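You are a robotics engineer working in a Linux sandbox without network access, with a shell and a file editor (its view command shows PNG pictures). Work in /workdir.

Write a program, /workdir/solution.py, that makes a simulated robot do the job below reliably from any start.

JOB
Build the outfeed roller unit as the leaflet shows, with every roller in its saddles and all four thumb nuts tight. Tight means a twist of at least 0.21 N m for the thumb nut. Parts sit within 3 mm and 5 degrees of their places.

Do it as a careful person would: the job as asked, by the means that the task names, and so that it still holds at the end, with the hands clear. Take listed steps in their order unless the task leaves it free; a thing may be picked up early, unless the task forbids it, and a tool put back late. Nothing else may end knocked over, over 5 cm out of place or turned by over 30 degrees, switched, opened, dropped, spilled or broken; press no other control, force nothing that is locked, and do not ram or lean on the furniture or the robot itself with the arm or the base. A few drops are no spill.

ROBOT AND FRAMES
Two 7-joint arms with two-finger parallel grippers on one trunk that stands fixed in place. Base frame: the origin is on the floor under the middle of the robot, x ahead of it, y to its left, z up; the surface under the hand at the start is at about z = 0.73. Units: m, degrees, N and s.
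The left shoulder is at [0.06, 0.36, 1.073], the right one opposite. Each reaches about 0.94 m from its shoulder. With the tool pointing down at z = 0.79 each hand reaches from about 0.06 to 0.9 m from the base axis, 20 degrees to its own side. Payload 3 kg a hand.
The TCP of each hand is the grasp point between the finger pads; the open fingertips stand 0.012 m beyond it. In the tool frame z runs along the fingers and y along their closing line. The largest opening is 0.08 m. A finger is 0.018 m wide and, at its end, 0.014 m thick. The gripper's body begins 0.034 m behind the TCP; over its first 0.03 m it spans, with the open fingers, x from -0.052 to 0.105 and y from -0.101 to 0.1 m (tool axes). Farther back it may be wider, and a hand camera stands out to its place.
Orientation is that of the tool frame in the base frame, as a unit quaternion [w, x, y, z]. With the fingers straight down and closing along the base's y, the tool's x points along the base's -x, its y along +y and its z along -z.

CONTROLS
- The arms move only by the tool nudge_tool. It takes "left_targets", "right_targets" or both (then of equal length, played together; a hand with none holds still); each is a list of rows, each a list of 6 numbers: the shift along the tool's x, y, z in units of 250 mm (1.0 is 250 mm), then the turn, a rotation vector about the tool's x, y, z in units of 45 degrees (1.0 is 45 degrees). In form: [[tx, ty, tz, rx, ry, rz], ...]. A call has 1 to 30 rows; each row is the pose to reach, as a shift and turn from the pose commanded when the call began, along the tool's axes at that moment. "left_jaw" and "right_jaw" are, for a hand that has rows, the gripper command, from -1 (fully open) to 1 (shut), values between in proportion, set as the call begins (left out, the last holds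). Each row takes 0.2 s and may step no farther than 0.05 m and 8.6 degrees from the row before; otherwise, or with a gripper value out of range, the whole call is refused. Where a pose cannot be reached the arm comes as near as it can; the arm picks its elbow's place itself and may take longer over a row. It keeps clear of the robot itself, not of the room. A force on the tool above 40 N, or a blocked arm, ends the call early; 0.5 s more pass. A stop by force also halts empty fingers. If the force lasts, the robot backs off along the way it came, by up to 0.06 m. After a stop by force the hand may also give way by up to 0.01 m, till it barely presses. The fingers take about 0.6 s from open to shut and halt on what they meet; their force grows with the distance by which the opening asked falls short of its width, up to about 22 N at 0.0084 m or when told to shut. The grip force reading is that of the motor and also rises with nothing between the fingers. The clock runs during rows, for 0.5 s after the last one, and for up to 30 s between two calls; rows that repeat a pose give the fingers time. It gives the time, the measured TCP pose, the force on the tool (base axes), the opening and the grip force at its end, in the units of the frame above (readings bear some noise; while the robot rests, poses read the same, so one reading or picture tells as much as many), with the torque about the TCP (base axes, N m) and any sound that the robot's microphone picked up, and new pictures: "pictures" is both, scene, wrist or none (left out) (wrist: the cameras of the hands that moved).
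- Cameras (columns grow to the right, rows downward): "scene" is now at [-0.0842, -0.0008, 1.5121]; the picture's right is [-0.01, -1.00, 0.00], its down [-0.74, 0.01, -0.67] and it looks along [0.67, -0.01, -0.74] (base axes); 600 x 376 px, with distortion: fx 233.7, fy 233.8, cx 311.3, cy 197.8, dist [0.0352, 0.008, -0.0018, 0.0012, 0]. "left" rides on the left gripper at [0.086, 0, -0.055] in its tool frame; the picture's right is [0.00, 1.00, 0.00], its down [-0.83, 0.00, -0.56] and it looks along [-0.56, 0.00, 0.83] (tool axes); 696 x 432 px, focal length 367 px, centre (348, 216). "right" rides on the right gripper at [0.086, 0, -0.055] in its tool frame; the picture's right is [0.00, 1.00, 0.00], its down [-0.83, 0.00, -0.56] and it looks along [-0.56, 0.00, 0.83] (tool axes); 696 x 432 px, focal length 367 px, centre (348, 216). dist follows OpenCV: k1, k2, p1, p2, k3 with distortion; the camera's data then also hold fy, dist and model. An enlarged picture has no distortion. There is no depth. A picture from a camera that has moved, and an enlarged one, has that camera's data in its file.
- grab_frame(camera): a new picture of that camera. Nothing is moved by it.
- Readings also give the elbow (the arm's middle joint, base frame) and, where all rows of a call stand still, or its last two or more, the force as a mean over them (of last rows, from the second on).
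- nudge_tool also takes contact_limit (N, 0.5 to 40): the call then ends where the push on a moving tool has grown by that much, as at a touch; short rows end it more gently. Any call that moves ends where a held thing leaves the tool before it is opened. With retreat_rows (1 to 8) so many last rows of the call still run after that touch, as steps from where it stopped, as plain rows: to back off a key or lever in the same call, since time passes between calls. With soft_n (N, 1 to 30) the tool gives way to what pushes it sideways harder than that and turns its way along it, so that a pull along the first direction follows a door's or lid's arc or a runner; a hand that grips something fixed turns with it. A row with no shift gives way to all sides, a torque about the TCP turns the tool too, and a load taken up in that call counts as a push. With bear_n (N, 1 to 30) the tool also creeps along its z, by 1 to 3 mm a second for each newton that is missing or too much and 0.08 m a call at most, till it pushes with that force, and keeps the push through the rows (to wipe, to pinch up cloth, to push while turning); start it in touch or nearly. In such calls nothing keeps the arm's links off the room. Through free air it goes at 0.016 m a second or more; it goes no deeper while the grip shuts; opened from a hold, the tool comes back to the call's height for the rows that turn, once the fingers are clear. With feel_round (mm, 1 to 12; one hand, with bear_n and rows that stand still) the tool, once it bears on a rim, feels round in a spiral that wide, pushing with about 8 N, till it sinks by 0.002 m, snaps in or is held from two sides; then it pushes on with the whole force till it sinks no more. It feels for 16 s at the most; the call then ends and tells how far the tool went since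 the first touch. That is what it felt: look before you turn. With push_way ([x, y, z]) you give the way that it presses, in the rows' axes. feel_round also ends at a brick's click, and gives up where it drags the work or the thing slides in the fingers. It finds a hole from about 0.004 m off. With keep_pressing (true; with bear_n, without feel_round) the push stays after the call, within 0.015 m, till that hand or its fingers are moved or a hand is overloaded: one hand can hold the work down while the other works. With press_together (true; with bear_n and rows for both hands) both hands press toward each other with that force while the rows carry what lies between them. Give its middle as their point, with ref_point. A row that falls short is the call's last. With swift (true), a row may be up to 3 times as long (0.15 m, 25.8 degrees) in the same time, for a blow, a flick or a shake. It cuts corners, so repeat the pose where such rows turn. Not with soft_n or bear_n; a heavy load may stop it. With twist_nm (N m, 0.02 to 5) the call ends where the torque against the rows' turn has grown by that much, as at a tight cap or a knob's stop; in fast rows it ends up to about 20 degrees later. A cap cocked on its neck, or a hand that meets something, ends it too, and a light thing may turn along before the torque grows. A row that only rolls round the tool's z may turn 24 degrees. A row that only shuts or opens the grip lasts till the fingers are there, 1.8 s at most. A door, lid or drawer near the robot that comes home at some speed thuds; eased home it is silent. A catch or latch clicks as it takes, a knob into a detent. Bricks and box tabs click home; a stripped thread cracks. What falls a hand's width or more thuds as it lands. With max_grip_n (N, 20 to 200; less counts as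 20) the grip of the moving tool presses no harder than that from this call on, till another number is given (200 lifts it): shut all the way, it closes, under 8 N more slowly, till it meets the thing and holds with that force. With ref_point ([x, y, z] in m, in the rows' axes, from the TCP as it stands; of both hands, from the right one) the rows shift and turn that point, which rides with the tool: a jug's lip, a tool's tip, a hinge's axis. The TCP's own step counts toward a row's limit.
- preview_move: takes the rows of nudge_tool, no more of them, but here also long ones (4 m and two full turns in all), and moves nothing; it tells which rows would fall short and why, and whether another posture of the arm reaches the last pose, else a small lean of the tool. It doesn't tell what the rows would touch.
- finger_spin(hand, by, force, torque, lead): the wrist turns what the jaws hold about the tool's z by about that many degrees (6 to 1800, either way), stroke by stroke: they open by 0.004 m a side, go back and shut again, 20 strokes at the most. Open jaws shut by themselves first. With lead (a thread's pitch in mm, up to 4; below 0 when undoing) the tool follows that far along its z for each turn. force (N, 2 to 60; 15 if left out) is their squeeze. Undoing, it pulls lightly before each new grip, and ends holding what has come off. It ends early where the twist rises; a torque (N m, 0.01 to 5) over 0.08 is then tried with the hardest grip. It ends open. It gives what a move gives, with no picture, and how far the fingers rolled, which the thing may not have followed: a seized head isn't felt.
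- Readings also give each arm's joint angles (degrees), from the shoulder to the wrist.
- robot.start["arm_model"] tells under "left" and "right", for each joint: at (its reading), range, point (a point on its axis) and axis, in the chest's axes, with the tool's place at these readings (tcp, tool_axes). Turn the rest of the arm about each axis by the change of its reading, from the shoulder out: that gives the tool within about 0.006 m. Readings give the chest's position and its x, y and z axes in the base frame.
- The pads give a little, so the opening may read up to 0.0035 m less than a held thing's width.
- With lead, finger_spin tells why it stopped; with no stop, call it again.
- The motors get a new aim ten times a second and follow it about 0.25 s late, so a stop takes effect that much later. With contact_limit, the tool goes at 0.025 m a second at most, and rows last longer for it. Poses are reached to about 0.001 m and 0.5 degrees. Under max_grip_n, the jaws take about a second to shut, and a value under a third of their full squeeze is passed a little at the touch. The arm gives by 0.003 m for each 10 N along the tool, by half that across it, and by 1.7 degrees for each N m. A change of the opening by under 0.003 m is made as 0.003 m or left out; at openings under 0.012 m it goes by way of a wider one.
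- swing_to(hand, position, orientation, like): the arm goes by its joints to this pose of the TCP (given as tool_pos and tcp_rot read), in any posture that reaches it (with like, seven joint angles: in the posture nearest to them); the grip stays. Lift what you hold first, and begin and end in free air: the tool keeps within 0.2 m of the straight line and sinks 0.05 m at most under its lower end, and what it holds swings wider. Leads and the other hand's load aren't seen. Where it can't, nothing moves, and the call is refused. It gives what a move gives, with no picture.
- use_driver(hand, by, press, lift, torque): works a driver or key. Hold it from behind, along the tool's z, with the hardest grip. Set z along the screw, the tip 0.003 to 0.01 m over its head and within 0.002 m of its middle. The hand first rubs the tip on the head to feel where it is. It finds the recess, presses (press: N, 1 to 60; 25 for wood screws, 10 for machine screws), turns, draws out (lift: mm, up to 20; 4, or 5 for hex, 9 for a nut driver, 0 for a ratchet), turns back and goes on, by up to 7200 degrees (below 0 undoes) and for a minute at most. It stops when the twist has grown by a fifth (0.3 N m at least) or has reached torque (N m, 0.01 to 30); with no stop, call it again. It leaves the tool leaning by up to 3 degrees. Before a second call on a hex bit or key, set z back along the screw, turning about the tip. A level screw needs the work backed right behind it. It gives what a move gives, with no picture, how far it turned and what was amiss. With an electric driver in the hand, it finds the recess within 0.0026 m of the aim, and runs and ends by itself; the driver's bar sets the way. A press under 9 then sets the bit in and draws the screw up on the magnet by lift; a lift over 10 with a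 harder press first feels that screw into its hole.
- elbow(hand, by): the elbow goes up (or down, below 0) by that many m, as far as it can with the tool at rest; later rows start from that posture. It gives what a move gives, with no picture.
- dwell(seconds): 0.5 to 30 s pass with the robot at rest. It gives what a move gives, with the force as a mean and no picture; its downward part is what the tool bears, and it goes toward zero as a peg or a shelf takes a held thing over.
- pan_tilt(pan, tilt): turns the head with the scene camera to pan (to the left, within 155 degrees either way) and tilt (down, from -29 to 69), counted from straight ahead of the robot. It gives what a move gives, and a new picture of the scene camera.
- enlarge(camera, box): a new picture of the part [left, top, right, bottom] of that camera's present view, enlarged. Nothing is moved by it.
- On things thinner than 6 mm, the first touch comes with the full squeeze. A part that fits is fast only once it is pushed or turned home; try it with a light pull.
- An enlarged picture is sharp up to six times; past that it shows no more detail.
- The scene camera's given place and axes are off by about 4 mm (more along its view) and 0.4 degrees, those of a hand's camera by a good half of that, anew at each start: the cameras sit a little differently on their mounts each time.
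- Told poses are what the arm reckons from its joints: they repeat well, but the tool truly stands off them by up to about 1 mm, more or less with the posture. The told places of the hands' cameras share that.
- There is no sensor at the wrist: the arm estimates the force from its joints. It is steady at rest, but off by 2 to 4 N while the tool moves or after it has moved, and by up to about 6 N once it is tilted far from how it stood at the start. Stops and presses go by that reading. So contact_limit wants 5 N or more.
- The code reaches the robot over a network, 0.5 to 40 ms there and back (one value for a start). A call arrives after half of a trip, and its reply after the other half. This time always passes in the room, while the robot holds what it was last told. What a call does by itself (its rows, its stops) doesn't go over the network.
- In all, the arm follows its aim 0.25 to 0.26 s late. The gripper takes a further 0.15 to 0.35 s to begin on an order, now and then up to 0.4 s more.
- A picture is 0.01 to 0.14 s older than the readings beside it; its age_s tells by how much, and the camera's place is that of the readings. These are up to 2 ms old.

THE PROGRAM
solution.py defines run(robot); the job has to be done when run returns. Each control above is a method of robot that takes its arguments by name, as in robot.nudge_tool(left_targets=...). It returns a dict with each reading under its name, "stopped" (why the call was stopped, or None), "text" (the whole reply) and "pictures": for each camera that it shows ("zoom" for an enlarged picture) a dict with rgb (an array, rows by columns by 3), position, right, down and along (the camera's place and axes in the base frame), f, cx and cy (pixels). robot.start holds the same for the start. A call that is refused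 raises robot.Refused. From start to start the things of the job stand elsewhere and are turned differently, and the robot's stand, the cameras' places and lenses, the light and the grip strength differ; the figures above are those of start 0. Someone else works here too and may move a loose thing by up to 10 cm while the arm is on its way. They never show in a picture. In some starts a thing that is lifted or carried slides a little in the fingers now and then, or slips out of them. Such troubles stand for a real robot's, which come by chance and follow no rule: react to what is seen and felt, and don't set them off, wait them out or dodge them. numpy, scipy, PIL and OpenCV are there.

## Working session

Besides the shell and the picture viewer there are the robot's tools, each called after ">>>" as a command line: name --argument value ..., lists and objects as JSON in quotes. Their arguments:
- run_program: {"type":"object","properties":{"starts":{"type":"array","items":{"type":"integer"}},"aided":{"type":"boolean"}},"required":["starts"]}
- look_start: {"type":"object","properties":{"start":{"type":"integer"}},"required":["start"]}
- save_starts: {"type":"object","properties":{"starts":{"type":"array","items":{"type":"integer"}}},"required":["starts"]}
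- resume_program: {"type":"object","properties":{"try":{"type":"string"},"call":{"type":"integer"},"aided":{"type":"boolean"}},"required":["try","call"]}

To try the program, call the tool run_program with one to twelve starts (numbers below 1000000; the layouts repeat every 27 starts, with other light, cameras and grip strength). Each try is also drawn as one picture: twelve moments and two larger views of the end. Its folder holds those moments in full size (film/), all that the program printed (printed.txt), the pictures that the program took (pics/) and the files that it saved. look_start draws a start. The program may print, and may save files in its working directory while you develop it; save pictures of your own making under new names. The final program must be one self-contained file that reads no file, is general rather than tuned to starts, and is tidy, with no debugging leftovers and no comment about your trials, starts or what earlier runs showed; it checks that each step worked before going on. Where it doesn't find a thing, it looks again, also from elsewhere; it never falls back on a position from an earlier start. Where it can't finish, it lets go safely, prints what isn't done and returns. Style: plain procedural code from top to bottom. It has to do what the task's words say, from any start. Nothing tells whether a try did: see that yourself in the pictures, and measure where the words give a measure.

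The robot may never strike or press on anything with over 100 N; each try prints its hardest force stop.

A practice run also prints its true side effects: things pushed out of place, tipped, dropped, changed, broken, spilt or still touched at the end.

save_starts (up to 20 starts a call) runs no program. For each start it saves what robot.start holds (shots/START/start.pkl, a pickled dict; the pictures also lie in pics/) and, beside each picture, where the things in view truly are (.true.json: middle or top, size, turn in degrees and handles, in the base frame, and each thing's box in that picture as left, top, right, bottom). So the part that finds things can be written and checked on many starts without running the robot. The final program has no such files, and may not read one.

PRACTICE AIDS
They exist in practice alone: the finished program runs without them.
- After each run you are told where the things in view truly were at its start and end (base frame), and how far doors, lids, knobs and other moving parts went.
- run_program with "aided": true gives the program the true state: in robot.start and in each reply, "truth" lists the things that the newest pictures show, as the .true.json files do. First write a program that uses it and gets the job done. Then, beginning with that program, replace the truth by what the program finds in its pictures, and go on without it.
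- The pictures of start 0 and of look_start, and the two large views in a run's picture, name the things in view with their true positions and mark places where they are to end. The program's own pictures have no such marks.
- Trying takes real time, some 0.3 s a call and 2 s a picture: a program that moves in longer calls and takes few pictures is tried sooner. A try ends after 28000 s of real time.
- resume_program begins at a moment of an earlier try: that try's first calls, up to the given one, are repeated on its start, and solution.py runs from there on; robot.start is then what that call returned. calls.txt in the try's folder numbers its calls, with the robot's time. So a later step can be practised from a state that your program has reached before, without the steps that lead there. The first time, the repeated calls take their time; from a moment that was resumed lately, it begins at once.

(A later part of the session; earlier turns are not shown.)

View /workdir/v/a.png

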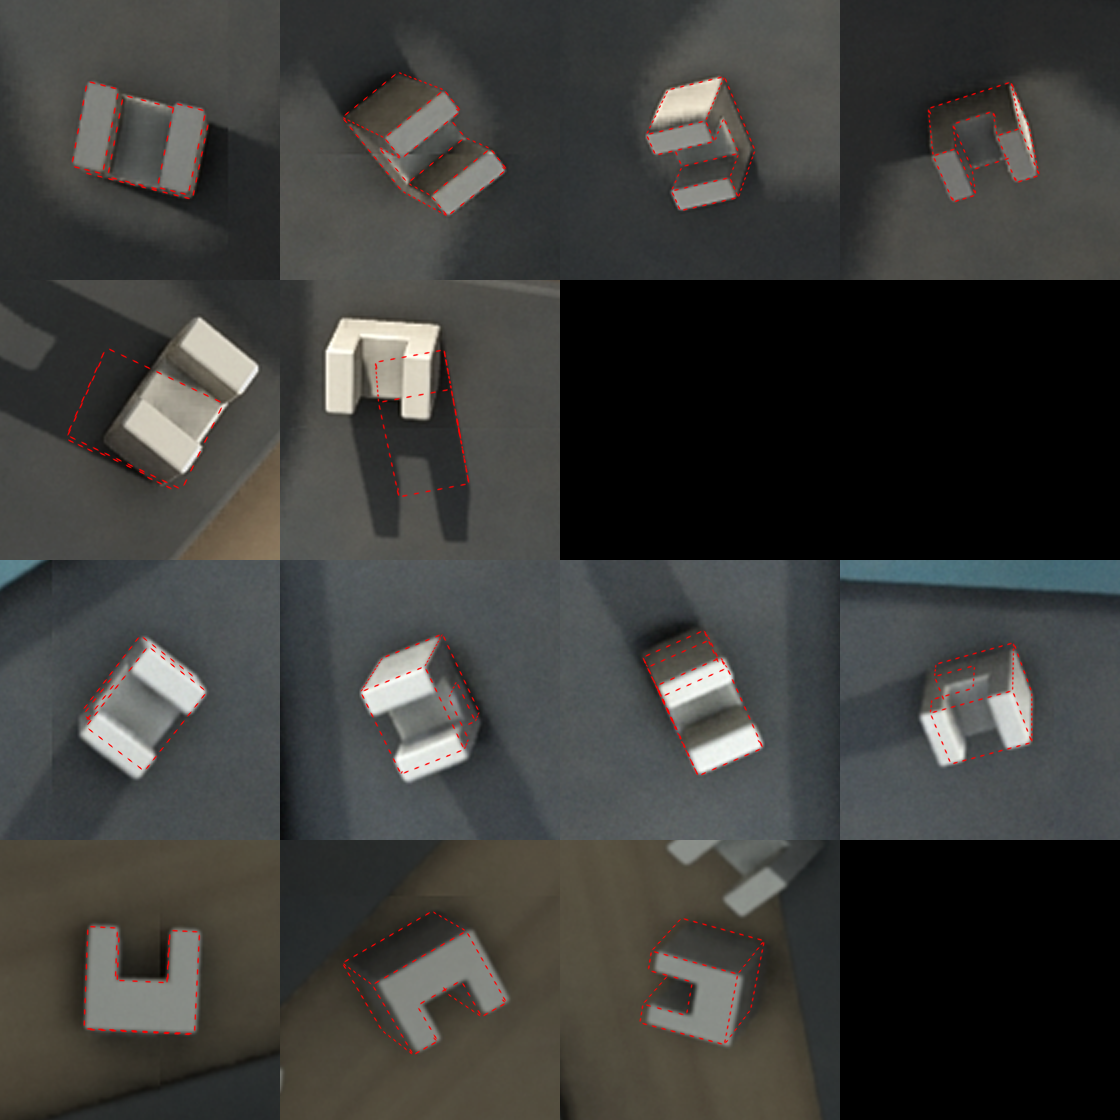

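```bash
cd /workdir; ls -la . src dev; wc -l src/*.py; cat src/a_*.py src/b_*.py src/c_*.py
```

```text
.:
total 76
drwxr-xr-x  9 agent agent  4096 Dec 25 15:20 .
drwxr-xr-x 22 root  root   4096 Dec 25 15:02 ..
drwxr-xr-x  2 agent agent  4096 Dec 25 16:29 dev
drwxr-xr-x  2 agent agent  4096 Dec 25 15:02 pics
drwxr-xr-x 38 agent agent  4096 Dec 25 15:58 runs
drwxr-xr-x 16 agent agent  4096 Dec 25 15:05 shots
-rw-r--r--  1 agent agent 39491 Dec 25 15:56 solution.py
drwxr-xr-x  2 agent agent  4096 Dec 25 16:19 src
drwxr-xr-x  3 agent agent  4096 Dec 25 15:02 start0
drwxr-xr-x  2 agent agent  4096 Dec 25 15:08 v

dev:
total 200
drwxr-xr-x 2 agent agent 4096 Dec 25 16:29 .
drwxr-xr-x 9 agent agent 4096 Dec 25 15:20 ..
-rw-r--r-- 1 agent agent 3585 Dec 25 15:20 bundle.py
-rw-r--r-- 1 agent agent 1554 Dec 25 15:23 cams.pkl
-rw-r--r-- 1 agent agent 1502 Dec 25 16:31 d10.py
-rw-r--r-- 1 agent agent  329 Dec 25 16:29 ed.py
-rw-r--r-- 1 agent agent 1853 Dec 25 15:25 exp1.py
-rw-r--r-- 1 agent agent 2826 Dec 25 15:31 exp2.py
-rw-r--r-- 1 agent agent  971 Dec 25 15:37 exp3.py
-rw-r--r-- 1 agent agent 1821 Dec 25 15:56 exp4.py
-rw-r--r-- 1 agent agent 4812 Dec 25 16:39 job0.pkl
-rw-r--r-- 1 agent agent 4812 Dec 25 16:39 job1.pkl
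-rw-r--r-- 1 agent agent 4812 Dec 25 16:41 job10.pkl
-rw-r--r-- 1 agent agent 4812 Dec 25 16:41 job12.pkl
-rw-r--r-- 1 agent agent 4812 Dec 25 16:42 job13.pkl
-rw-r--r-- 1 agent agent 4812 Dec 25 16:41 job2.pkl
-rw-r--r-- 1 agent agent 4812 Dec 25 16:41 job3.pkl
-rw-r--r-- 1 agent agent 4812 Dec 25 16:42 job5.pkl
-rw-r--r-- 1 agent agent 4812 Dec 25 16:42 job6.pkl
-rw-r--r-- 1 agent agent 4812 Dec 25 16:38 job7.pkl
-rw-r--r-- 1 agent agent 4812 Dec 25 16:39 job8.pkl
-rw-r--r-- 1 agent agent 4812 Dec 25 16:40 job9.pkl
-rw-r--r-- 1 agent agent 1806 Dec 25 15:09 lib0.py
-rw-r--r-- 1 agent agent 2781 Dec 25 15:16 lib1.py
-rw-r--r-- 1 agent agent 1261 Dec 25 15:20 meas1.py
-rw-r--r-- 1 agent agent 1364 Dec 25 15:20 meas2.py
-rw-r--r-- 1 agent agent 1109 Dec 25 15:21 meas3.py
-rw-r--r-- 1 agent agent 3469 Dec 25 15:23 meas4.py
-rw-r--r-- 1 agent agent 3264 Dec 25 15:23 meas5.py
-rw-r--r-- 1 agent agent 1968 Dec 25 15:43 meas6.py
-rw-r--r-- 1 agent agent 1100 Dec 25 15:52 meas7.py
-rw-r--r-- 1 agent agent  871 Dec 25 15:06 mont.py
-rw-r--r-- 1 agent agent 1723 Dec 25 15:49 t_seeds.py
-rw-r--r-- 1 agent agent 1196 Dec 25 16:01 t_seeds2.py
-rw-r--r-- 1 agent agent 1163 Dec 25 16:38 t_survey.py
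-rw-r--r-- 1 agent agent  724 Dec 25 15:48 t_vis.py
-rw-r--r-- 1 agent agent  563 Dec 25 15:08 tile.py
-rw-r--r-- 1 agent agent 1230 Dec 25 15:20 vis.py

src:
total 80
drwxr-xr-x 2 agent agent 4096 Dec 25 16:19 .
drwxr-xr-x 9 agent agent 4096 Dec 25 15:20 ..
-rw-r--r-- 1 agent agent 1549 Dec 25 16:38 a_geometry.py
-rw-r--r-- 1 agent agent 3409 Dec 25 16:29 b_shapes.py
-rw-r--r-- 1 agent agent 5176 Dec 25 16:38 c_parts.py
-rw-r--r-- 1 agent agent 9000 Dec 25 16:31 d_edges.py
-rw-r--r-- 1 agent agent 9394 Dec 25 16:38 e_search.py
-rw-r--r-- 1 agent agent 3359 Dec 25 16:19 f_motion.py
-rw-r--r-- 1 agent agent 5926 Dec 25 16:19 g_room.py
-rw-r--r-- 1 agent agent 5014 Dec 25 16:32 h_looking.py
-rw-r--r-- 1 agent agent 8785 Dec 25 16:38 i_finding.py
   61 src/a_geometry.py
   76 src/b_shapes.py
   88 src/c_parts.py
  157 src/d_edges.py
  163 src/e_search.py
   84 src/f_motion.py
  114 src/g_room.py
   98 src/h_looking.py
  182 src/i_finding.py
 1023 total
import itertools

import cv2
import numpy as np
from scipy.spatial.transform import Rotation

MM = 0.001
X, Y, Z = np.eye(3)


class Record:
    """A few named values."""

    def __init__(self, **values):
        vars(self).update(values)


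# ---------------------------------------------------------------- poses (4 x 4 matrices)

def turn(axis, degrees):
    return Rotation.from_rotvec(np.multiply.outer(np.radians(degrees), axis)).as_matrix()


def angle_of(rotation):
    return np.degrees(np.arccos(np.clip((np.trace(rotation, axis1=-2, axis2=-1) - 1) / 2, -1, 1)))


def unit(vector):
    return vector / np.maximum(np.linalg.norm(vector, axis=-1, keepdims=True), 1e-12)


def frame(place=(0, 0, 0), rotation=np.eye(3)):
    place, rotation = np.asarray(place, float), np.asarray(rotation)
    pose = np.zeros(np.broadcast_shapes(place.shape[:-1], rotation.shape[:-2]) + (4, 4))
    pose[..., :3, :3], pose[..., :3, 3], pose[..., 3, 3] = rotation, place, 1
    return pose


def inverse(pose):
    back = np.swapaxes(pose[..., :3, :3], -1, -2)
    return frame(-(back @ pose[..., :3, 3:])[..., 0], back)


def apply(pose, points):
    return points @ np.swapaxes(pose[..., :3, :3], -1, -2) + pose[..., None, :3, 3]


def shifted(pose, shift):
    return frame(shift) @ pose


def raised(pose, height):
    return shifted(pose, np.multiply.outer(height, Z))


def distance(first, second):
    return np.linalg.norm(first[..., :3, 3] - second[..., :3, 3], axis=-1)


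def grid(*axes):
    return np.array(list(itertools.product(*axes)), float)


# ---------------------------------------------------------------- shapes (given in mm)

def block(xs, ys, zs):
    """A convex solid: its corners, and its faces as normals and offsets."""
    low, high = np.sort([xs, ys, zs]).T * MM
    return Record(corners=grid(xs, ys, zs) * MM, normals=np.r_[np.eye(3), -np.eye(3)], offsets=np.r_[high, -low],
                  radius=None)


def spokes(axis, count):
    return turn(axis, np.arange(count) * 360 / count) @ np.roll(axis, 1)


def rod(start, end, diameter):
    """A cylinder along a coordinate axis, as a convex solid."""
    start, end, radius = np.multiply(start, MM), np.multiply(end, MM), diameter / 2 * MM
    axis = unit(end - start)
    out = spokes(axis, 16)
    return Record(corners=np.r_[start + radius * out, end + radius * out], normals=np.r_[out, [axis, -axis]],
                  offsets=np.r_[out @ start + 0.98 * radius, axis @ end, -axis @ start],
                  radius=radius, start=start, end=end, axis=axis)


def loop(corners):
    return list(zip(corners, np.roll(corners, -1, axis=0)))


def ring(middle, axis, diameter, count=16):
    return loop(middle + spokes(axis, count) * diameter / 2 / np.cos(np.pi / count))


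def rectangle(x, z, length, width):
    return loop(np.array([(-1, -1, 0), (1, -1, 0), (1, 1, 0), (-1, 1, 0)]) * (length / 2, width / 2, 0) + (x, 0, z))


def prism(half_profile, width):
    """The edges of a shape with a mirrored (x, z) profile, drawn out along y."""
    profile = half_profile + [(-x, z) for x, z in half_profile[::-1]]
    near, far = (np.array([(x, y, z) for x, z in profile]) for y in (-width / 2, width / 2))
    return loop(near) + loop(far) + list(zip(near, far))


def shape(name, solids, edges, spacing, **more):
    """Solids hide things and collide; the edges, as points with directions, are what pictures show."""
    points, tangents = [], []
    for start, end in np.array(edges, float):
        count = max(1, round(np.linalg.norm(end - start) / spacing))
        points += [(start + (end - start) * (i + 0.5) / count) * MM for i in range(count)]
        tangents += [unit(end - start)] * count
    corners = np.concatenate([solid.corners for solid in solids])
    return Record(name=name, solids=solids, points=np.array(points), tangents=np.array(tangents), corners=corners,
                  spacing=spacing * MM, size=np.ptp(corners, axis=0), **more)


def moved_solid(solid, pose):
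    normals = solid.normals @ pose[:3, :3].T
    moved = Record(corners=apply(pose, solid.corners), normals=normals, offsets=solid.offsets + normals @ pose[:3, 3],
                   radius=solid.radius)
    if solid.radius:
        moved.start, moved.end = apply(pose, np.array([solid.start, solid.end]))
        moved.axis = pose[:3, :3] @ solid.axis
    return moved


def compound(members):
    """One shape made of several, each given with its pose."""
    return Record(solids=[moved_solid(solid, pose) for model, pose in members for solid in model.solids],
                  points=np.concatenate([apply(pose, model.points) for model, pose in members]),
                  tangents=np.concatenate([model.tangents @ pose[:3, :3].T for model, pose in members]),
                  spacing=5 * MM, size=members[0][0].size)


def inside(model, points, margin=0):
    return np.any([np.all(points @ solid.normals.T <= solid.offsets + margin, axis=-1) for solid in model.solids], axis=0)


# ---------------------------------------------------------------- the things (mm; x along each, z up as built)
# outline, tint, rests and doubt serve the search: the rough shape from above, the weights of the logarithms of red,
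# green and blue that pick a thing out, the ways it may lie, and how far off a first guess may be. seats are the
# places in the base's frame, and entry is how far over its seat a part begins to fit.

def turns(axis, angles):
    return turn(axis, np.array(angles, float))


def combined(*sets):
    """Every product of one matrix from each set."""
    result = sets[0]
    for more in sets[1:]:
        result = (result[:, None] @ more[None]).reshape((-1,) + more.shape[1:])
    return result


def bars(name, apart, length, height):
    """Two wooden bars side by side, on which parts lie ready."""
    tops = [edge for x in (-apart / 2, apart / 2) for edge in rectangle(x, height / 2, 12, length)]
    solids = [block((x - 6, x + 6), (-length / 2, length / 2), (-height / 2, height / 2)) for x in (-apart / 2, apart / 2)]
    return shape(name, solids, tops, 4)


STUDS = grid((-128, 128), (-74, 74))
POCKETS = (-93, -31, 31, 93)
HALF_TURNS = turns(Z, (0, 180))
TILTS = np.r_[[np.eye(3)], turns(X, (-28, 28)), turns(Y, (-28, 28))]

BASE = shape(
    "base", [block((-148, 148), (-90, 90), (-18, 0))] + [rod((x, y, 0), (x, y, 49), 7.7) for x, y in STUDS],
    prism([(148, -17.2), (148, -0.8)], 180) + [edge for x, y in STUDS for edge in ring((x, y, 50.6), Z, 6.1, 8)], 7,
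    count=1, outline=rectangle(0, 0, 296, 180), tint=(0, 0, 0), rests=turns(Z, (0, -1, 1)), doubt=(5, 5, 10))

RAIL = shape(
    "side rail",
    [block((-144, 144), (-13, 13), (-17, 4.3))] + [block((s * 112, s * 144), (-13, 13), (-17, 17)) for s in (-1, 1)],
    prism([(143.7, -16.7), (143.7, 16.7), (112.2, 16.7), (112.2, 4.6)], 25.8)
    + [edge for x in POCKETS for edge in rectangle(x, 4, 25, 17)]
    + [edge for x, z in grid((-128, 128), (-16.7, 16.7)) for edge in ring((x, 0, z), Z, 9, 8)], 4,
    count=2, outline=rectangle(0, 7, 288, 25), tint=(5, -10, 5), doubt=(15, 7.5, 12.5),
    rests=combined(turns(Z, (0, -1, 1)), turns(X, (0, 90, 180, 270))),
    symmetries=HALF_TURNS, seats=frame(grid((0,), (-74, 74), (17,)) * MM), entry=51 * MM)

SADDLE = shape(
    "saddle", [block((-12, 12), (-8, 8), (-11, 0))] + [block((s * 5.6, s * 12), (-8, 8), (-11, 11)) for s in (-1, 1)],
    prism([(11.9, -10.7), (11.9, 10.7), (5.6, 10.7), (5.6, -0.2)], 15.85), 2.5,
    count=8, outline=None, tint=(-0.6, 0, 1.6), doubt=(5, 5, 10),
    rests=combined(turns(Z, range(0, 360, 15)), TILTS, np.r_[turns(X, (0, 90, 180)), turns(Y, (90,))]),
    symmetries=HALF_TURNS, seats=frame(grid(POCKETS, (-74, 74), (23,)) * MM), entry=10 * MM)

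ROLLER = shape(
    "roller", [rod((-55, 0, 0), (55, 0, 0), 36.2)] + [rod((s * 60, 0, 0), (s * 81.5, 0, 0), 9.85) for s in (-1, 1)],
    [edge for s in (-1, 1) for edge in ring((s * 56.1, 0, 0), X, 34.3, 20) + ring((s * 81.6, 0, 0), X, 9.5, 8)], 5,
    count=4, outline=rectangle(0, 0, 112, 37) + [((s * 62, y, 0), (s * 82, y, 0)) for s, y in grid((-1, 1), (-5, 5))],
    tint=(0, 0, 0), doubt=(10, 5, 10), rests=combined(turns(Z, (0, -2, 2)), turns(Y, (0, -7, 7))),
    symmetries=combined(HALF_TURNS, turns(X, range(-42, 43, 6))),
    seats=frame(grid(POCKETS, (0,), (28,)) * MM, turn(Z, 90)), entry=11 * MM)

KEEPER = shape(
    "keeper strip", [block((-144, 144), (-11, 11), (-4, 4))],
    prism([(143.7, -3.7), (143.7, 3.7)], 21.9) + [edge for x in (-128, 128) for edge in ring((x, 0, 3.7), Z, 9.5, 10)], 4,
    count=2, outline=rectangle(0, 3, 288, 23), tint=(-4, 4, 0), doubt=(10, 5, 10),
    rests=combined(turns(Z, (0, -1, 1)), turns(Y, (0, -2, 2))),
    symmetries=HALF_TURNS, seats=frame(grid((0,), (-74, 74), (38,)) * MM), entry=17 * MM)

NUT = shape(
    "thumb nut", [rod((0, 0, -1.6), (0, 0, 7), 29.3), rod((0, 0, -7.5), (0, 0, -2), 16)],
    ring((0, 0, 7.5), Z, 28.3, 24) + ring((0, 0, -2.1), Z, 29, 24) + ring((0, 0, -7.5), Z, 16, 14)
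    + ring((0, 0, 7.5), Z, 7.8, 10) + ring((0, 0, -7.5), Z, 7.8, 10), 3,
    count=4, outline=None, tint=(0.5, 0.5, -1), doubt=(5, 5, 10),
    rests=np.r_[turns(X, (0, 180)), combined(turns(Z, range(0, 360, 30)), turns(X, (18, 36, 90, 155)))],
    symmetries=turns(Z, range(0, 360, 10)), seats=frame(np.c_[STUDS, [49.5] * 4] * MM), entry=8.5 * MM)

PARTS = (RAIL, SADDLE, ROLLER, KEEPER, NUT)

RACK, STICKS = bars("roller rack", 145, 258, 21), bars("sticks", 180, 100, 10)
MAT = shape("mat", [block((-400, 400), (-180, 180), (-9, 0))], rectangle(0, 0, 800, 360), 12)
LEAFLET = shape("leaflet", [block((-215, 215), (-150, 150), (-6, 0))], rectangle(0, 0, 420, 297), 12)

FINGERS = shape("open fingers", [block((-20, 20), (-100, 100), (-120, -110))], [
    np.add(edge, 40 * Y) * (1, side, 1) for side in (-1, 1) for edge in (
        ((6.5, 1, 11.38), (6.5, 8, 11.38)), ((-8.9, 0.5, -5.58), (-8.9, 7.5, -5.58)),
        ((8.76, 0.5, -5.58), (8.76, 7.5, -5.58)), ((-8.75, 0, -6), (-8.75, 0, 0)), ((-8.75, 0, 5), (-8.75, 0, 8)),
        ((5, 0, 11.9), (2, 0, 11.9)), ((-2, 0, 11.9), (-5, 0, 11.9)), ((8.75, 9.48, -5.5), (8.75, 9.48, 7)),
        ((7, 8.4, -5.58), (-7, 8.4, -5.58)))], 1)
```

```bash
cd /workdir; cat src/d_*.py src/e_*.py
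```

```text
# ---------------------------------------------------------------- fitting shapes to pictures

def camera_pose(picture):
    axes = np.array([picture["right"], picture["down"], picture["along"]]).T
    return frame(picture["position"], Rotation.from_matrix(axes).as_matrix())


def make_view(picture, correction=np.eye(4)):
    """A picture with its camera's pose, and a pyramid of its logarithm, in which shadows keep their contrast."""
    pose = camera_pose(picture) @ correction
    levels = [np.log(picture["rgb"].astype(np.float32) + 15)]
    for _ in range(4):
        levels.append(cv2.pyrDown(levels[-1]))
    return Record(levels=levels, pose=pose, eye=pose[:3, 3], focal=picture["f"],
                  centre=np.array([picture["cx"], picture["cy"]]) - 0.5, open=np.ones(levels[0].shape[:2], np.uint8))


def masked_view(view, bodies):
    """The view without what these convex bodies, given by their corners, cover."""
    mask = view.open.copy()
    for corners in bodies:
        cv2.fillConvexPoly(mask, cv2.convexHull(project(view, corners)[0].astype(np.int32)), 0)
    return Record(**{**vars(view), "open": mask})


def moved_view(view, change):
    pose = change @ view.pose
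    return Record(**{**vars(view), "pose": pose, "eye": pose[:3, 3]})


def project(view, points):
    """Pixels and depths of points."""
    local = (points - view.eye) @ view.pose[:3, :3]
    depth = np.maximum(local[..., 2], 0.005)
    return local[..., :2] / depth[..., None] * view.focal + view.centre, depth


def in_sight(view, pixels):
    height, width = view.open.shape
    inside = np.all((pixels > 3) & (pixels < (width - 4, height - 4)), axis=-1)
    columns, rows = np.where(inside[..., None], pixels, 0).astype(int).T
    return inside & (view.open[rows, columns].T > 0)


def hidden(solids, points, eye):
    """Tells which points lie behind the solids, seen from the eye."""
    behind = np.zeros(np.broadcast_shapes(points.shape, eye.shape)[:-1], bool)
    for solid in solids:
        normals = solid.normals.astype(np.float32)
        room = (solid.offsets - 0.4 * MM).astype(np.float32)[:, None] - normals @ np.swapaxes(points, -1, -2).astype(np.float32)
        rate = normals @ np.swapaxes(eye - points, -1, -2).astype(np.float32) + 1e-12
        meet = room / rate
        behind |= np.where(rate < 0, meet, 0).max(-2).clip(0) < np.where(rate > 0, meet, 1).min(-2)
    return behind


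def visible_edges(model, poses, eye):
    """Edge points and directions of a shape at several poses, and which of them face the eye."""
    local_eye = apply(inverse(poses), eye[None])
    points = [np.broadcast_to(model.points, (len(poses),) + model.points.shape)]
    tangents = [model.tangents]
    for solid in (solid for solid in model.solids if solid.radius):
        away = local_eye - solid.start
        away = away - (away @ solid.axis)[..., None] * solid.axis
        ratio = np.minimum(solid.radius / np.linalg.norm(away, axis=-1, keepdims=True), 1)
        count = max(2, round(np.linalg.norm(solid.end - solid.start) / model.spacing))
        spine = solid.start + np.outer((np.arange(count) + 0.5) / count, solid.end - solid.start)
        for side in (-1, 1):
            out = unit(away) * ratio + side * np.cross(solid.axis, unit(away)) * np.sqrt(1 - ratio ** 2)
            points.append(spine + solid.radius * out)
            tangents.append(np.tile(solid.axis, (count, 1)))
    points, tangents = np.concatenate(points, axis=1), np.concatenate(tangents)
    world, along = apply(poses, points), tangents @ np.swapaxes(poses[:, :3, :3], 1, 2)
    across_view = np.linalg.norm(np.cross(along, unit(world - eye)), axis=-1) > 0.25
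    return world, along, across_view & ~hidden(model.solids, points, local_eye)


def match_edges(view, model, pose, reach, screens=()):
    """Looks to both sides of each edge point for the picture's edge. Gives the points, the normals of the
    planes in which they are seen, how far they lie off these planes, the edges' strengths (0 to 1), and which
    of them run along the shape."""
    points, tangents, seen = (a[0] for a in visible_edges(model, pose[None], view.eye))
    seen &= in_sight(view, project(view, points)[0])
    for other in screens:
        back = inverse(other.pose)
        seen &= ~hidden(other.model.solids, apply(back, points), apply(back, view.eye[None]))
    points, tangents = points[seen], tangents[seen]
    if not len(points):
        return points, points, np.zeros(0), np.zeros(0), np.zeros(0, bool)
    pixels, depth = project(view, points)
    ahead = project(view, points + tangents * MM)[0] - pixels
    along = unit(ahead)
    across = along[:, ::-1] * (-1, 1)
    step = np.maximum(reach * view.focal / depth / 7, 0.7)
    stride = np.maximum(np.linalg.norm(ahead, axis=1) * min(model.spacing / MM, 3) / 6, 0.7)
    level = int(np.clip(np.log2(np.median(step) * 1.2), 0, 4))
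    offsets = np.arange(-9, 10)
    spots = (pixels[:, None, None] + (across * step[:, None])[:, None, None] * offsets[:, None, None]
             + (along * stride[:, None])[:, None, None] * np.arange(-2, 3)[:, None]) / 2 ** level
    strips = cv2.remap(view.levels[level], spots.reshape(len(points), -1, 2).astype(np.float32), None,
                       cv2.INTER_LINEAR, borderMode=cv2.BORDER_REPLICATE).reshape(len(points), 19, 5, 3)
    slopes = strips[:, 2:] - strips[:, :-2]
    contrast = np.linalg.norm(slopes.mean(2), axis=-1)
    clean = np.maximum(contrast - 0.7 * np.linalg.norm(slopes.std(2), axis=-1), 0)
    before, middle, after = contrast[:, :-2], contrast[:, 1:-1], contrast[:, 2:]
    peaks = (middle >= before) & (middle > after)
    strength = peaks * clean[:, 1:-1] / (clean[:, 1:-1] + 0.08)
    where = offsets[2:-2] + np.clip((after - before) / (2 * (2 * middle - before - after) + 1e-9), -0.5, 0.5)
    misses = where * (step * depth / view.focal)[:, None]
    wide = np.maximum(reach, 2 * depth / view.focal)[:, None]
    best = np.arange(len(points)), np.argmax(strength * clean[:, 1:-1] ** 0.25 * np.exp(-(misses / wide) ** 2), axis=1)
    found = pixels + across * (where[best] * step)[:, None]
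    rays = np.c_[(found - view.centre) / view.focal, np.ones(len(found))] @ view.pose[:3, :3].T
    normals = unit(np.cross(rays, tangents))
    return points, normals, np.sum(normals * (points - view.eye), axis=1), strength[best], abs(tangents @ pose[:3, 0]) > 0.9


def gather_edges(views, model, pose, reach, screens=()):
    return [np.concatenate(a) for a in zip(*(match_edges(view, model, pose, reach, screens) for view in views))]


def fit(views, model, pose, reaches=(3, 2, 1.2, 0.8), trust=(20, 20, 20, 30, 30, 30), prior=None, screens=()):
    """Moves a shape till its edges lie on those of the pictures. Reaches are in mm; trust is how far (mm, then
    degrees, in the base's axes) the pose is expected to be from the prior."""
    prior = pose if prior is None else prior
    stiffness = 1 / np.r_[np.multiply(trust[:3], MM), np.radians(trust[3:])] ** 2
    for reach in np.multiply(reaches, MM):
        points, normals, misses, strength, _ = gather_edges(views, model, pose, reach, screens)
        slopes = np.c_[normals, np.cross(points - pose[:3, 3], normals)]
        drift = np.r_[pose[:3, 3] - prior[:3, 3], Rotation.from_matrix(pose[:3, :3] @ prior[:3, :3].T).as_rotvec()]
        change = np.zeros(6)
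        for tolerance in np.array([1, 0.6, 0.4, 0.35]) * reach:
            weights = strength ** 2 / (1 + ((misses + slopes @ change) / tolerance) ** 2) ** 2 / (0.6 * reach) ** 2
            change = -np.linalg.solve(slopes.T * weights @ slopes + np.diag(stiffness),
                                      slopes.T @ (weights * misses) + stiffness * drift)
        pose = frame(pose[:3, 3] + change[:3], Rotation.from_rotvec(change[3:]).as_matrix() @ pose[:3, :3])
    return pose


def support(views, model, pose, screens=(), tolerance=0.6 * MM):
    """How well the pictures bear out a shape at a pose, from 0 to 1; of a long one, both its sides and its ends."""
    _, _, misses, strength, lengthwise = gather_edges(views, model, pose, 1.5 * tolerance, screens)
    agreement = strength * np.exp(-0.5 * (misses / tolerance) ** 2)
    if model.size[0] < 0.1:
        return agreement.sum() / max(len(agreement), 15)
    return np.sqrt(np.prod([agreement[group].sum() / max(group.sum(), 6) for group in (lengthwise, ~lengthwise)]))


def best_fit(views, model, starts, screens=(), tolerance=0.6 * MM, **how):
    """Fits a shape from several starts; gives the best fit as a thing. Screens are things that may hide it."""
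    overhead = apply(starts[0], model.points[::4]) + 0.02 * Z
    screens = [other for other in screens if inside(other.model, apply(inverse(other.pose), overhead), 0.025).any()]
    poses = [fit(views, model, start, screens=screens, **how) for start in starts]
    supports = [support(views, model, pose, screens, tolerance) for pose in poses]
    return Record(model=model, pose=poses[np.argmax(supports)], support=max(supports), seat=None, tries=0)


# ---------------------------------------------------------------- finding the parts

TABLE = 0.73
CELL = 2.5 * MM
CORNER = np.array([0.25, -0.75])
CELLS = (330, 600)
BINS = 12


def pixel_size(view, place):
    return np.linalg.norm(place - view.eye) / view.focal


def level_for(view, place, size):
    """The level of a view's pyramid whose pixels come nearest to that size at that place."""
    return int(np.clip(np.log2(size / pixel_size(view, place)) + 0.5, 0, 4))


def from_above(view, image, height):
    """A picture (at any level of its pyramid) laid on the level grid at that height, and where it is valid."""
    lens = np.array([[view.focal, 0, view.centre[0]], [0, view.focal, view.centre[1]], [0, 0, 1]])
    mapping = lens @ view.pose[:3, :3].T @ np.c_[Y * CELL, X * CELL, np.r_[CORNER, height] - view.eye]
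    scale = 2.0 ** np.round(np.log2(image.shape[1] / view.open.shape[1]))
    laid = cv2.warpPerspective(image, np.diag([scale, scale, 1]) @ mapping, CELLS[::-1],
                               flags=cv2.INTER_LINEAR | cv2.WARP_INVERSE_MAP, borderMode=cv2.BORDER_REPLICATE)
    valid = cv2.warpPerspective(view.open, mapping, CELLS[::-1], flags=cv2.INTER_NEAREST | cv2.WARP_INVERSE_MAP)
    near = cv2.circle(np.zeros(CELLS, np.uint8), tuple(((view.eye[:2] - CORNER) / CELL)[::-1].astype(int).tolist()),
                      int(1.6 * (view.eye[2] - height) / CELL), 1, -1)
    return laid, cv2.erode(valid & near, np.ones((3, 3)))


def directed_edges(image):
    """For each direction of edge (counted from the rows' way towards the columns'), its strength from 0 to 1."""
    down, right = (cv2.Sobel(image, cv2.CV_32F, *order, scale=0.25) for order in ((0, 1), (1, 0)))
    dd, rr, dr = (cv2.GaussianBlur(cv2.transform(product, np.ones((1, 3))), (3, 3), 0.6)
                  for product in (down * down, right * right, down * right))
    slopes = [np.sqrt(np.maximum(dd * np.float32(s * s) + rr * np.float32(c * c) - dr * np.float32(2 * s * c), 0))
              for s, c in ((np.sin(a), np.cos(a)) for a in np.arange(BINS) * np.pi / BINS)]
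    clean = np.maximum(np.array(slopes) - 1.5 * np.roll(slopes, BINS // 2, axis=0), 0)
    return clean / (clean + 0.12)


def direction_bin(along):
    return np.round(np.arctan2(along[..., 1], along[..., 0]) / np.pi * BINS).astype(int) % BINS


def best_peaks(scores, apart, count):
    """The cells of the highest local maxima."""
    rows, columns = np.nonzero((scores >= cv2.dilate(scores, np.ones((apart, apart)))) & (scores > 0))
    order = np.argsort(-scores[rows, columns])[:count]
    return list(zip(rows[order], columns[order]))


def plan_of(views, height, tint):
    """Seen from above: the edges that the views agree on at that height, and last where they show a tint."""
    total, count = np.zeros((BINS + 1,) + CELLS, np.float32), np.zeros(CELLS, np.float32)
    for view in views:
        laid, valid = from_above(view, view.levels[level_for(view, np.r_[view.eye[:2], height], 0.7 * CELL)], height)
        left, top, wide, high = cv2.boundingRect(valid)
        part = slice(top, top + high), slice(left, left + wide)
        if min(wide, high) > 4:
            layers = [cv2.dilate(edges, np.ones((2, 2))) for edges in directed_edges(laid[part])]
            total[(...,) + part] += np.array(layers + [np.clip(laid[part] @ np.float32(tint), 0, 1)]) * valid[part]
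            count += valid
    return np.pad((255 * total / (count + 0.2)).astype(np.uint8), ((0, 0), (80, 80), (80, 80)))


def outline_seeds(views, model):
    """Poses at which a long part's outline lies on edges and its middle has its tint, the likeliest first."""
    flat = shape("outline", model.solids, model.outline, 10)
    outline, tangents = flat.points, flat.tangents
    spine = np.outer(np.linspace(-0.48, 0.48, len(outline) // 2), X * model.size[0])
    best, choice = np.zeros(CELLS, np.float32), np.zeros(CELLS + (2,))
    for height in TABLE - model.corners[:, 2].min() + np.array([0, 9, 18, 27]) * MM:
        plan = plan_of(views, height + outline[0, 2], model.tint)
        for yaw in np.arange(0, 180, 0.7 / model.size[0]):
            cells = np.round(np.r_[outline, spine] @ turn(Z, yaw).T / CELL).astype(int) + 80
            layers = np.r_[direction_bin(tangents @ turn(Z, yaw).T), [BINS] * len(spine)]
            score = np.zeros(CELLS, np.uint16)
            for (row, column, _), layer in zip(cells, layers):
                score += plan[layer, row:row + CELLS[0], column:column + CELLS[1]]
            better = score > best
            best[better], choice[better] = score[better], (height, yaw)
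    return [frame(np.r_[CORNER + np.multiply(cell, CELL), choice[cell][0]], turn(Z, choice[cell][1]))
            for cell in best_peaks(best, 9, 6 + 6 * model.count)]


def tint_seeds(views, model, maps, top):
    """Places just over a surface at which several views show a compact patch of a small part's tint, the likeliest first."""
    patches = []
    for view in views:
        below = np.r_[view.eye[:2], TABLE]
        level = level_for(view, below, 2 * MM)
        size = model.size[0] / pixel_size(view, below) / 2 ** level
        tint = cv2.GaussianBlur(view.levels[level] @ np.float32(model.tint), (0, 0), size / 10)
        around = np.sort([np.roll(tint, np.round(1.1 * size * out[:2]).astype(int), (0, 1)) for out in spokes(Z, 16)], axis=0)
        stands_out = np.clip(tint - (around[9] + around[13]) / 2, 0, None)
        patches.append(cv2.GaussianBlur(stands_out / (stands_out + 0.4), (0, 0), size / 5))
    heights, scores = TABLE + np.arange(0.008, top, 0.006), []
    lowest, highest = (cv2.resize(level, CELLS[::-1], interpolation=cv2.INTER_NEAREST) for level in (maps.fine, maps.coarse))
    for height in heights:
        laid, valid = (np.array(a) for a in zip(*(from_above(v, patch, height) for v, patch in zip(views, patches))))
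        seen = laid * valid
        score = np.sort(seen, axis=0)[-2] + seen.sum(0) / (valid.sum(0, dtype=np.float32) + 0.5)
        scores.append(score * (height > lowest) * (height < highest + 0.024))
    return [frame(np.r_[CORNER + np.multiply(cell, CELL), heights[np.argmax([score[cell] for score in scores])]])
            for cell in best_peaks(np.max(scores, axis=0), 7, 12 + 5 * model.count)]


def seeing(views, model, pose, count):
    """The views that show a part best."""
    shares = [in_sight(view, project(view, apply(pose, model.corners))[0]).mean() for view in views]
    order = np.argsort([pixel_size(view, pose[:3, 3]) / (share + 0.01) for view, share in zip(views, shares)])
    return [views[i] for i in order[:count] if shares[i] >= (0.25 if model.outline else 0.9)]


def likely_poses(views, model, seed):
    """Tries a part in all its rests around a seed; gives the poses whose edges the views show best."""
    poses, scores, place = seed @ frame(rotation=model.rests), 0, seed[:3, 3]
    shifts = grid(*[np.arange(-reach, reach + 0.1, 2.5) * MM for reach in model.doubt]) @ seed[:3, :3].T
    for view in views:
        level = level_for(view, place, (1.6 if model.outline else 0.9) * MM)
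        points, tangents, seen = visible_edges(model, poses, view.eye)
        pixels = project(view, points)[0]
        seen &= in_sight(view, pixels)
        if not seen.any(axis=1).all():
            continue
        directions = direction_bin((project(view, points + tangents * MM)[0] - pixels)[..., ::-1])[seen]
        spots = np.round(pixels[seen] / 2 ** level).astype(int)
        moves = np.round((project(view, place + shifts)[0] - project(view, place)[0]) / 2 ** level).astype(int)
        low = spots.min(0) + moves.min(0) - 2
        wide, high = (spots.max(0) + moves.max(0) + 3 - low).tolist()
        window = cv2.warpAffine(view.levels[level], np.c_[np.eye(2), -low], (wide, high), borderMode=cv2.BORDER_REPLICATE)
        strength = np.array([cv2.GaussianBlur(cv2.dilate(edges, np.ones((2, 2))), (3, 3), 0) for edges in directed_edges(window)])
        moves, back = np.unique(moves @ (1, wide), return_inverse=True)
        index = directions * wide * high + (spots - low) @ (1, wide)
        sums = np.add.reduceat(strength.ravel()[index[:, None] + moves], np.r_[0, np.cumsum(seen.sum(1))[:-1]])
        scores = scores + (sums / (seen.sum(1, keepdims=True) + 10))[:, back]
    return [shifted(poses[i], shifts[scores[i].argmax()]) for i in np.argsort(-scores.max(1))[:6]] if np.ndim(scores) else []


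def identify(views, model, seed, screens):
    """The thing that fits best near a seed, whichever way it lies; None where the views don't show that place."""
    views = seeing(views, model, seed, 4)
    starts = likely_poses(views, model, seed)
    if len(views) < 2 or not starts:
        return None
    rough = best_fit(views, model, starts, screens, reaches=(3, 2, 1.2))
    return best_fit(views, model, [rough.pose], screens, reaches=(1.2, 0.8, 0.6))


def has_tint(views, thing):
    """Tells whether a long part shows its colour along its middle."""
    if not thing.model.outline or not any(thing.model.tint):
        return True
    spine, tints = apply(thing.pose, np.outer(np.linspace(-0.48, 0.48, 40), X * thing.model.size[0])), []
    for view in views:
        pixels = project(view, spine)[0]
        columns, rows = pixels[in_sight(view, pixels)].astype(int).T
        tints += list(view.levels[0][rows, columns] @ thing.model.tint)
    return len(tints) > 0 and np.median(tints) > -0.1
```

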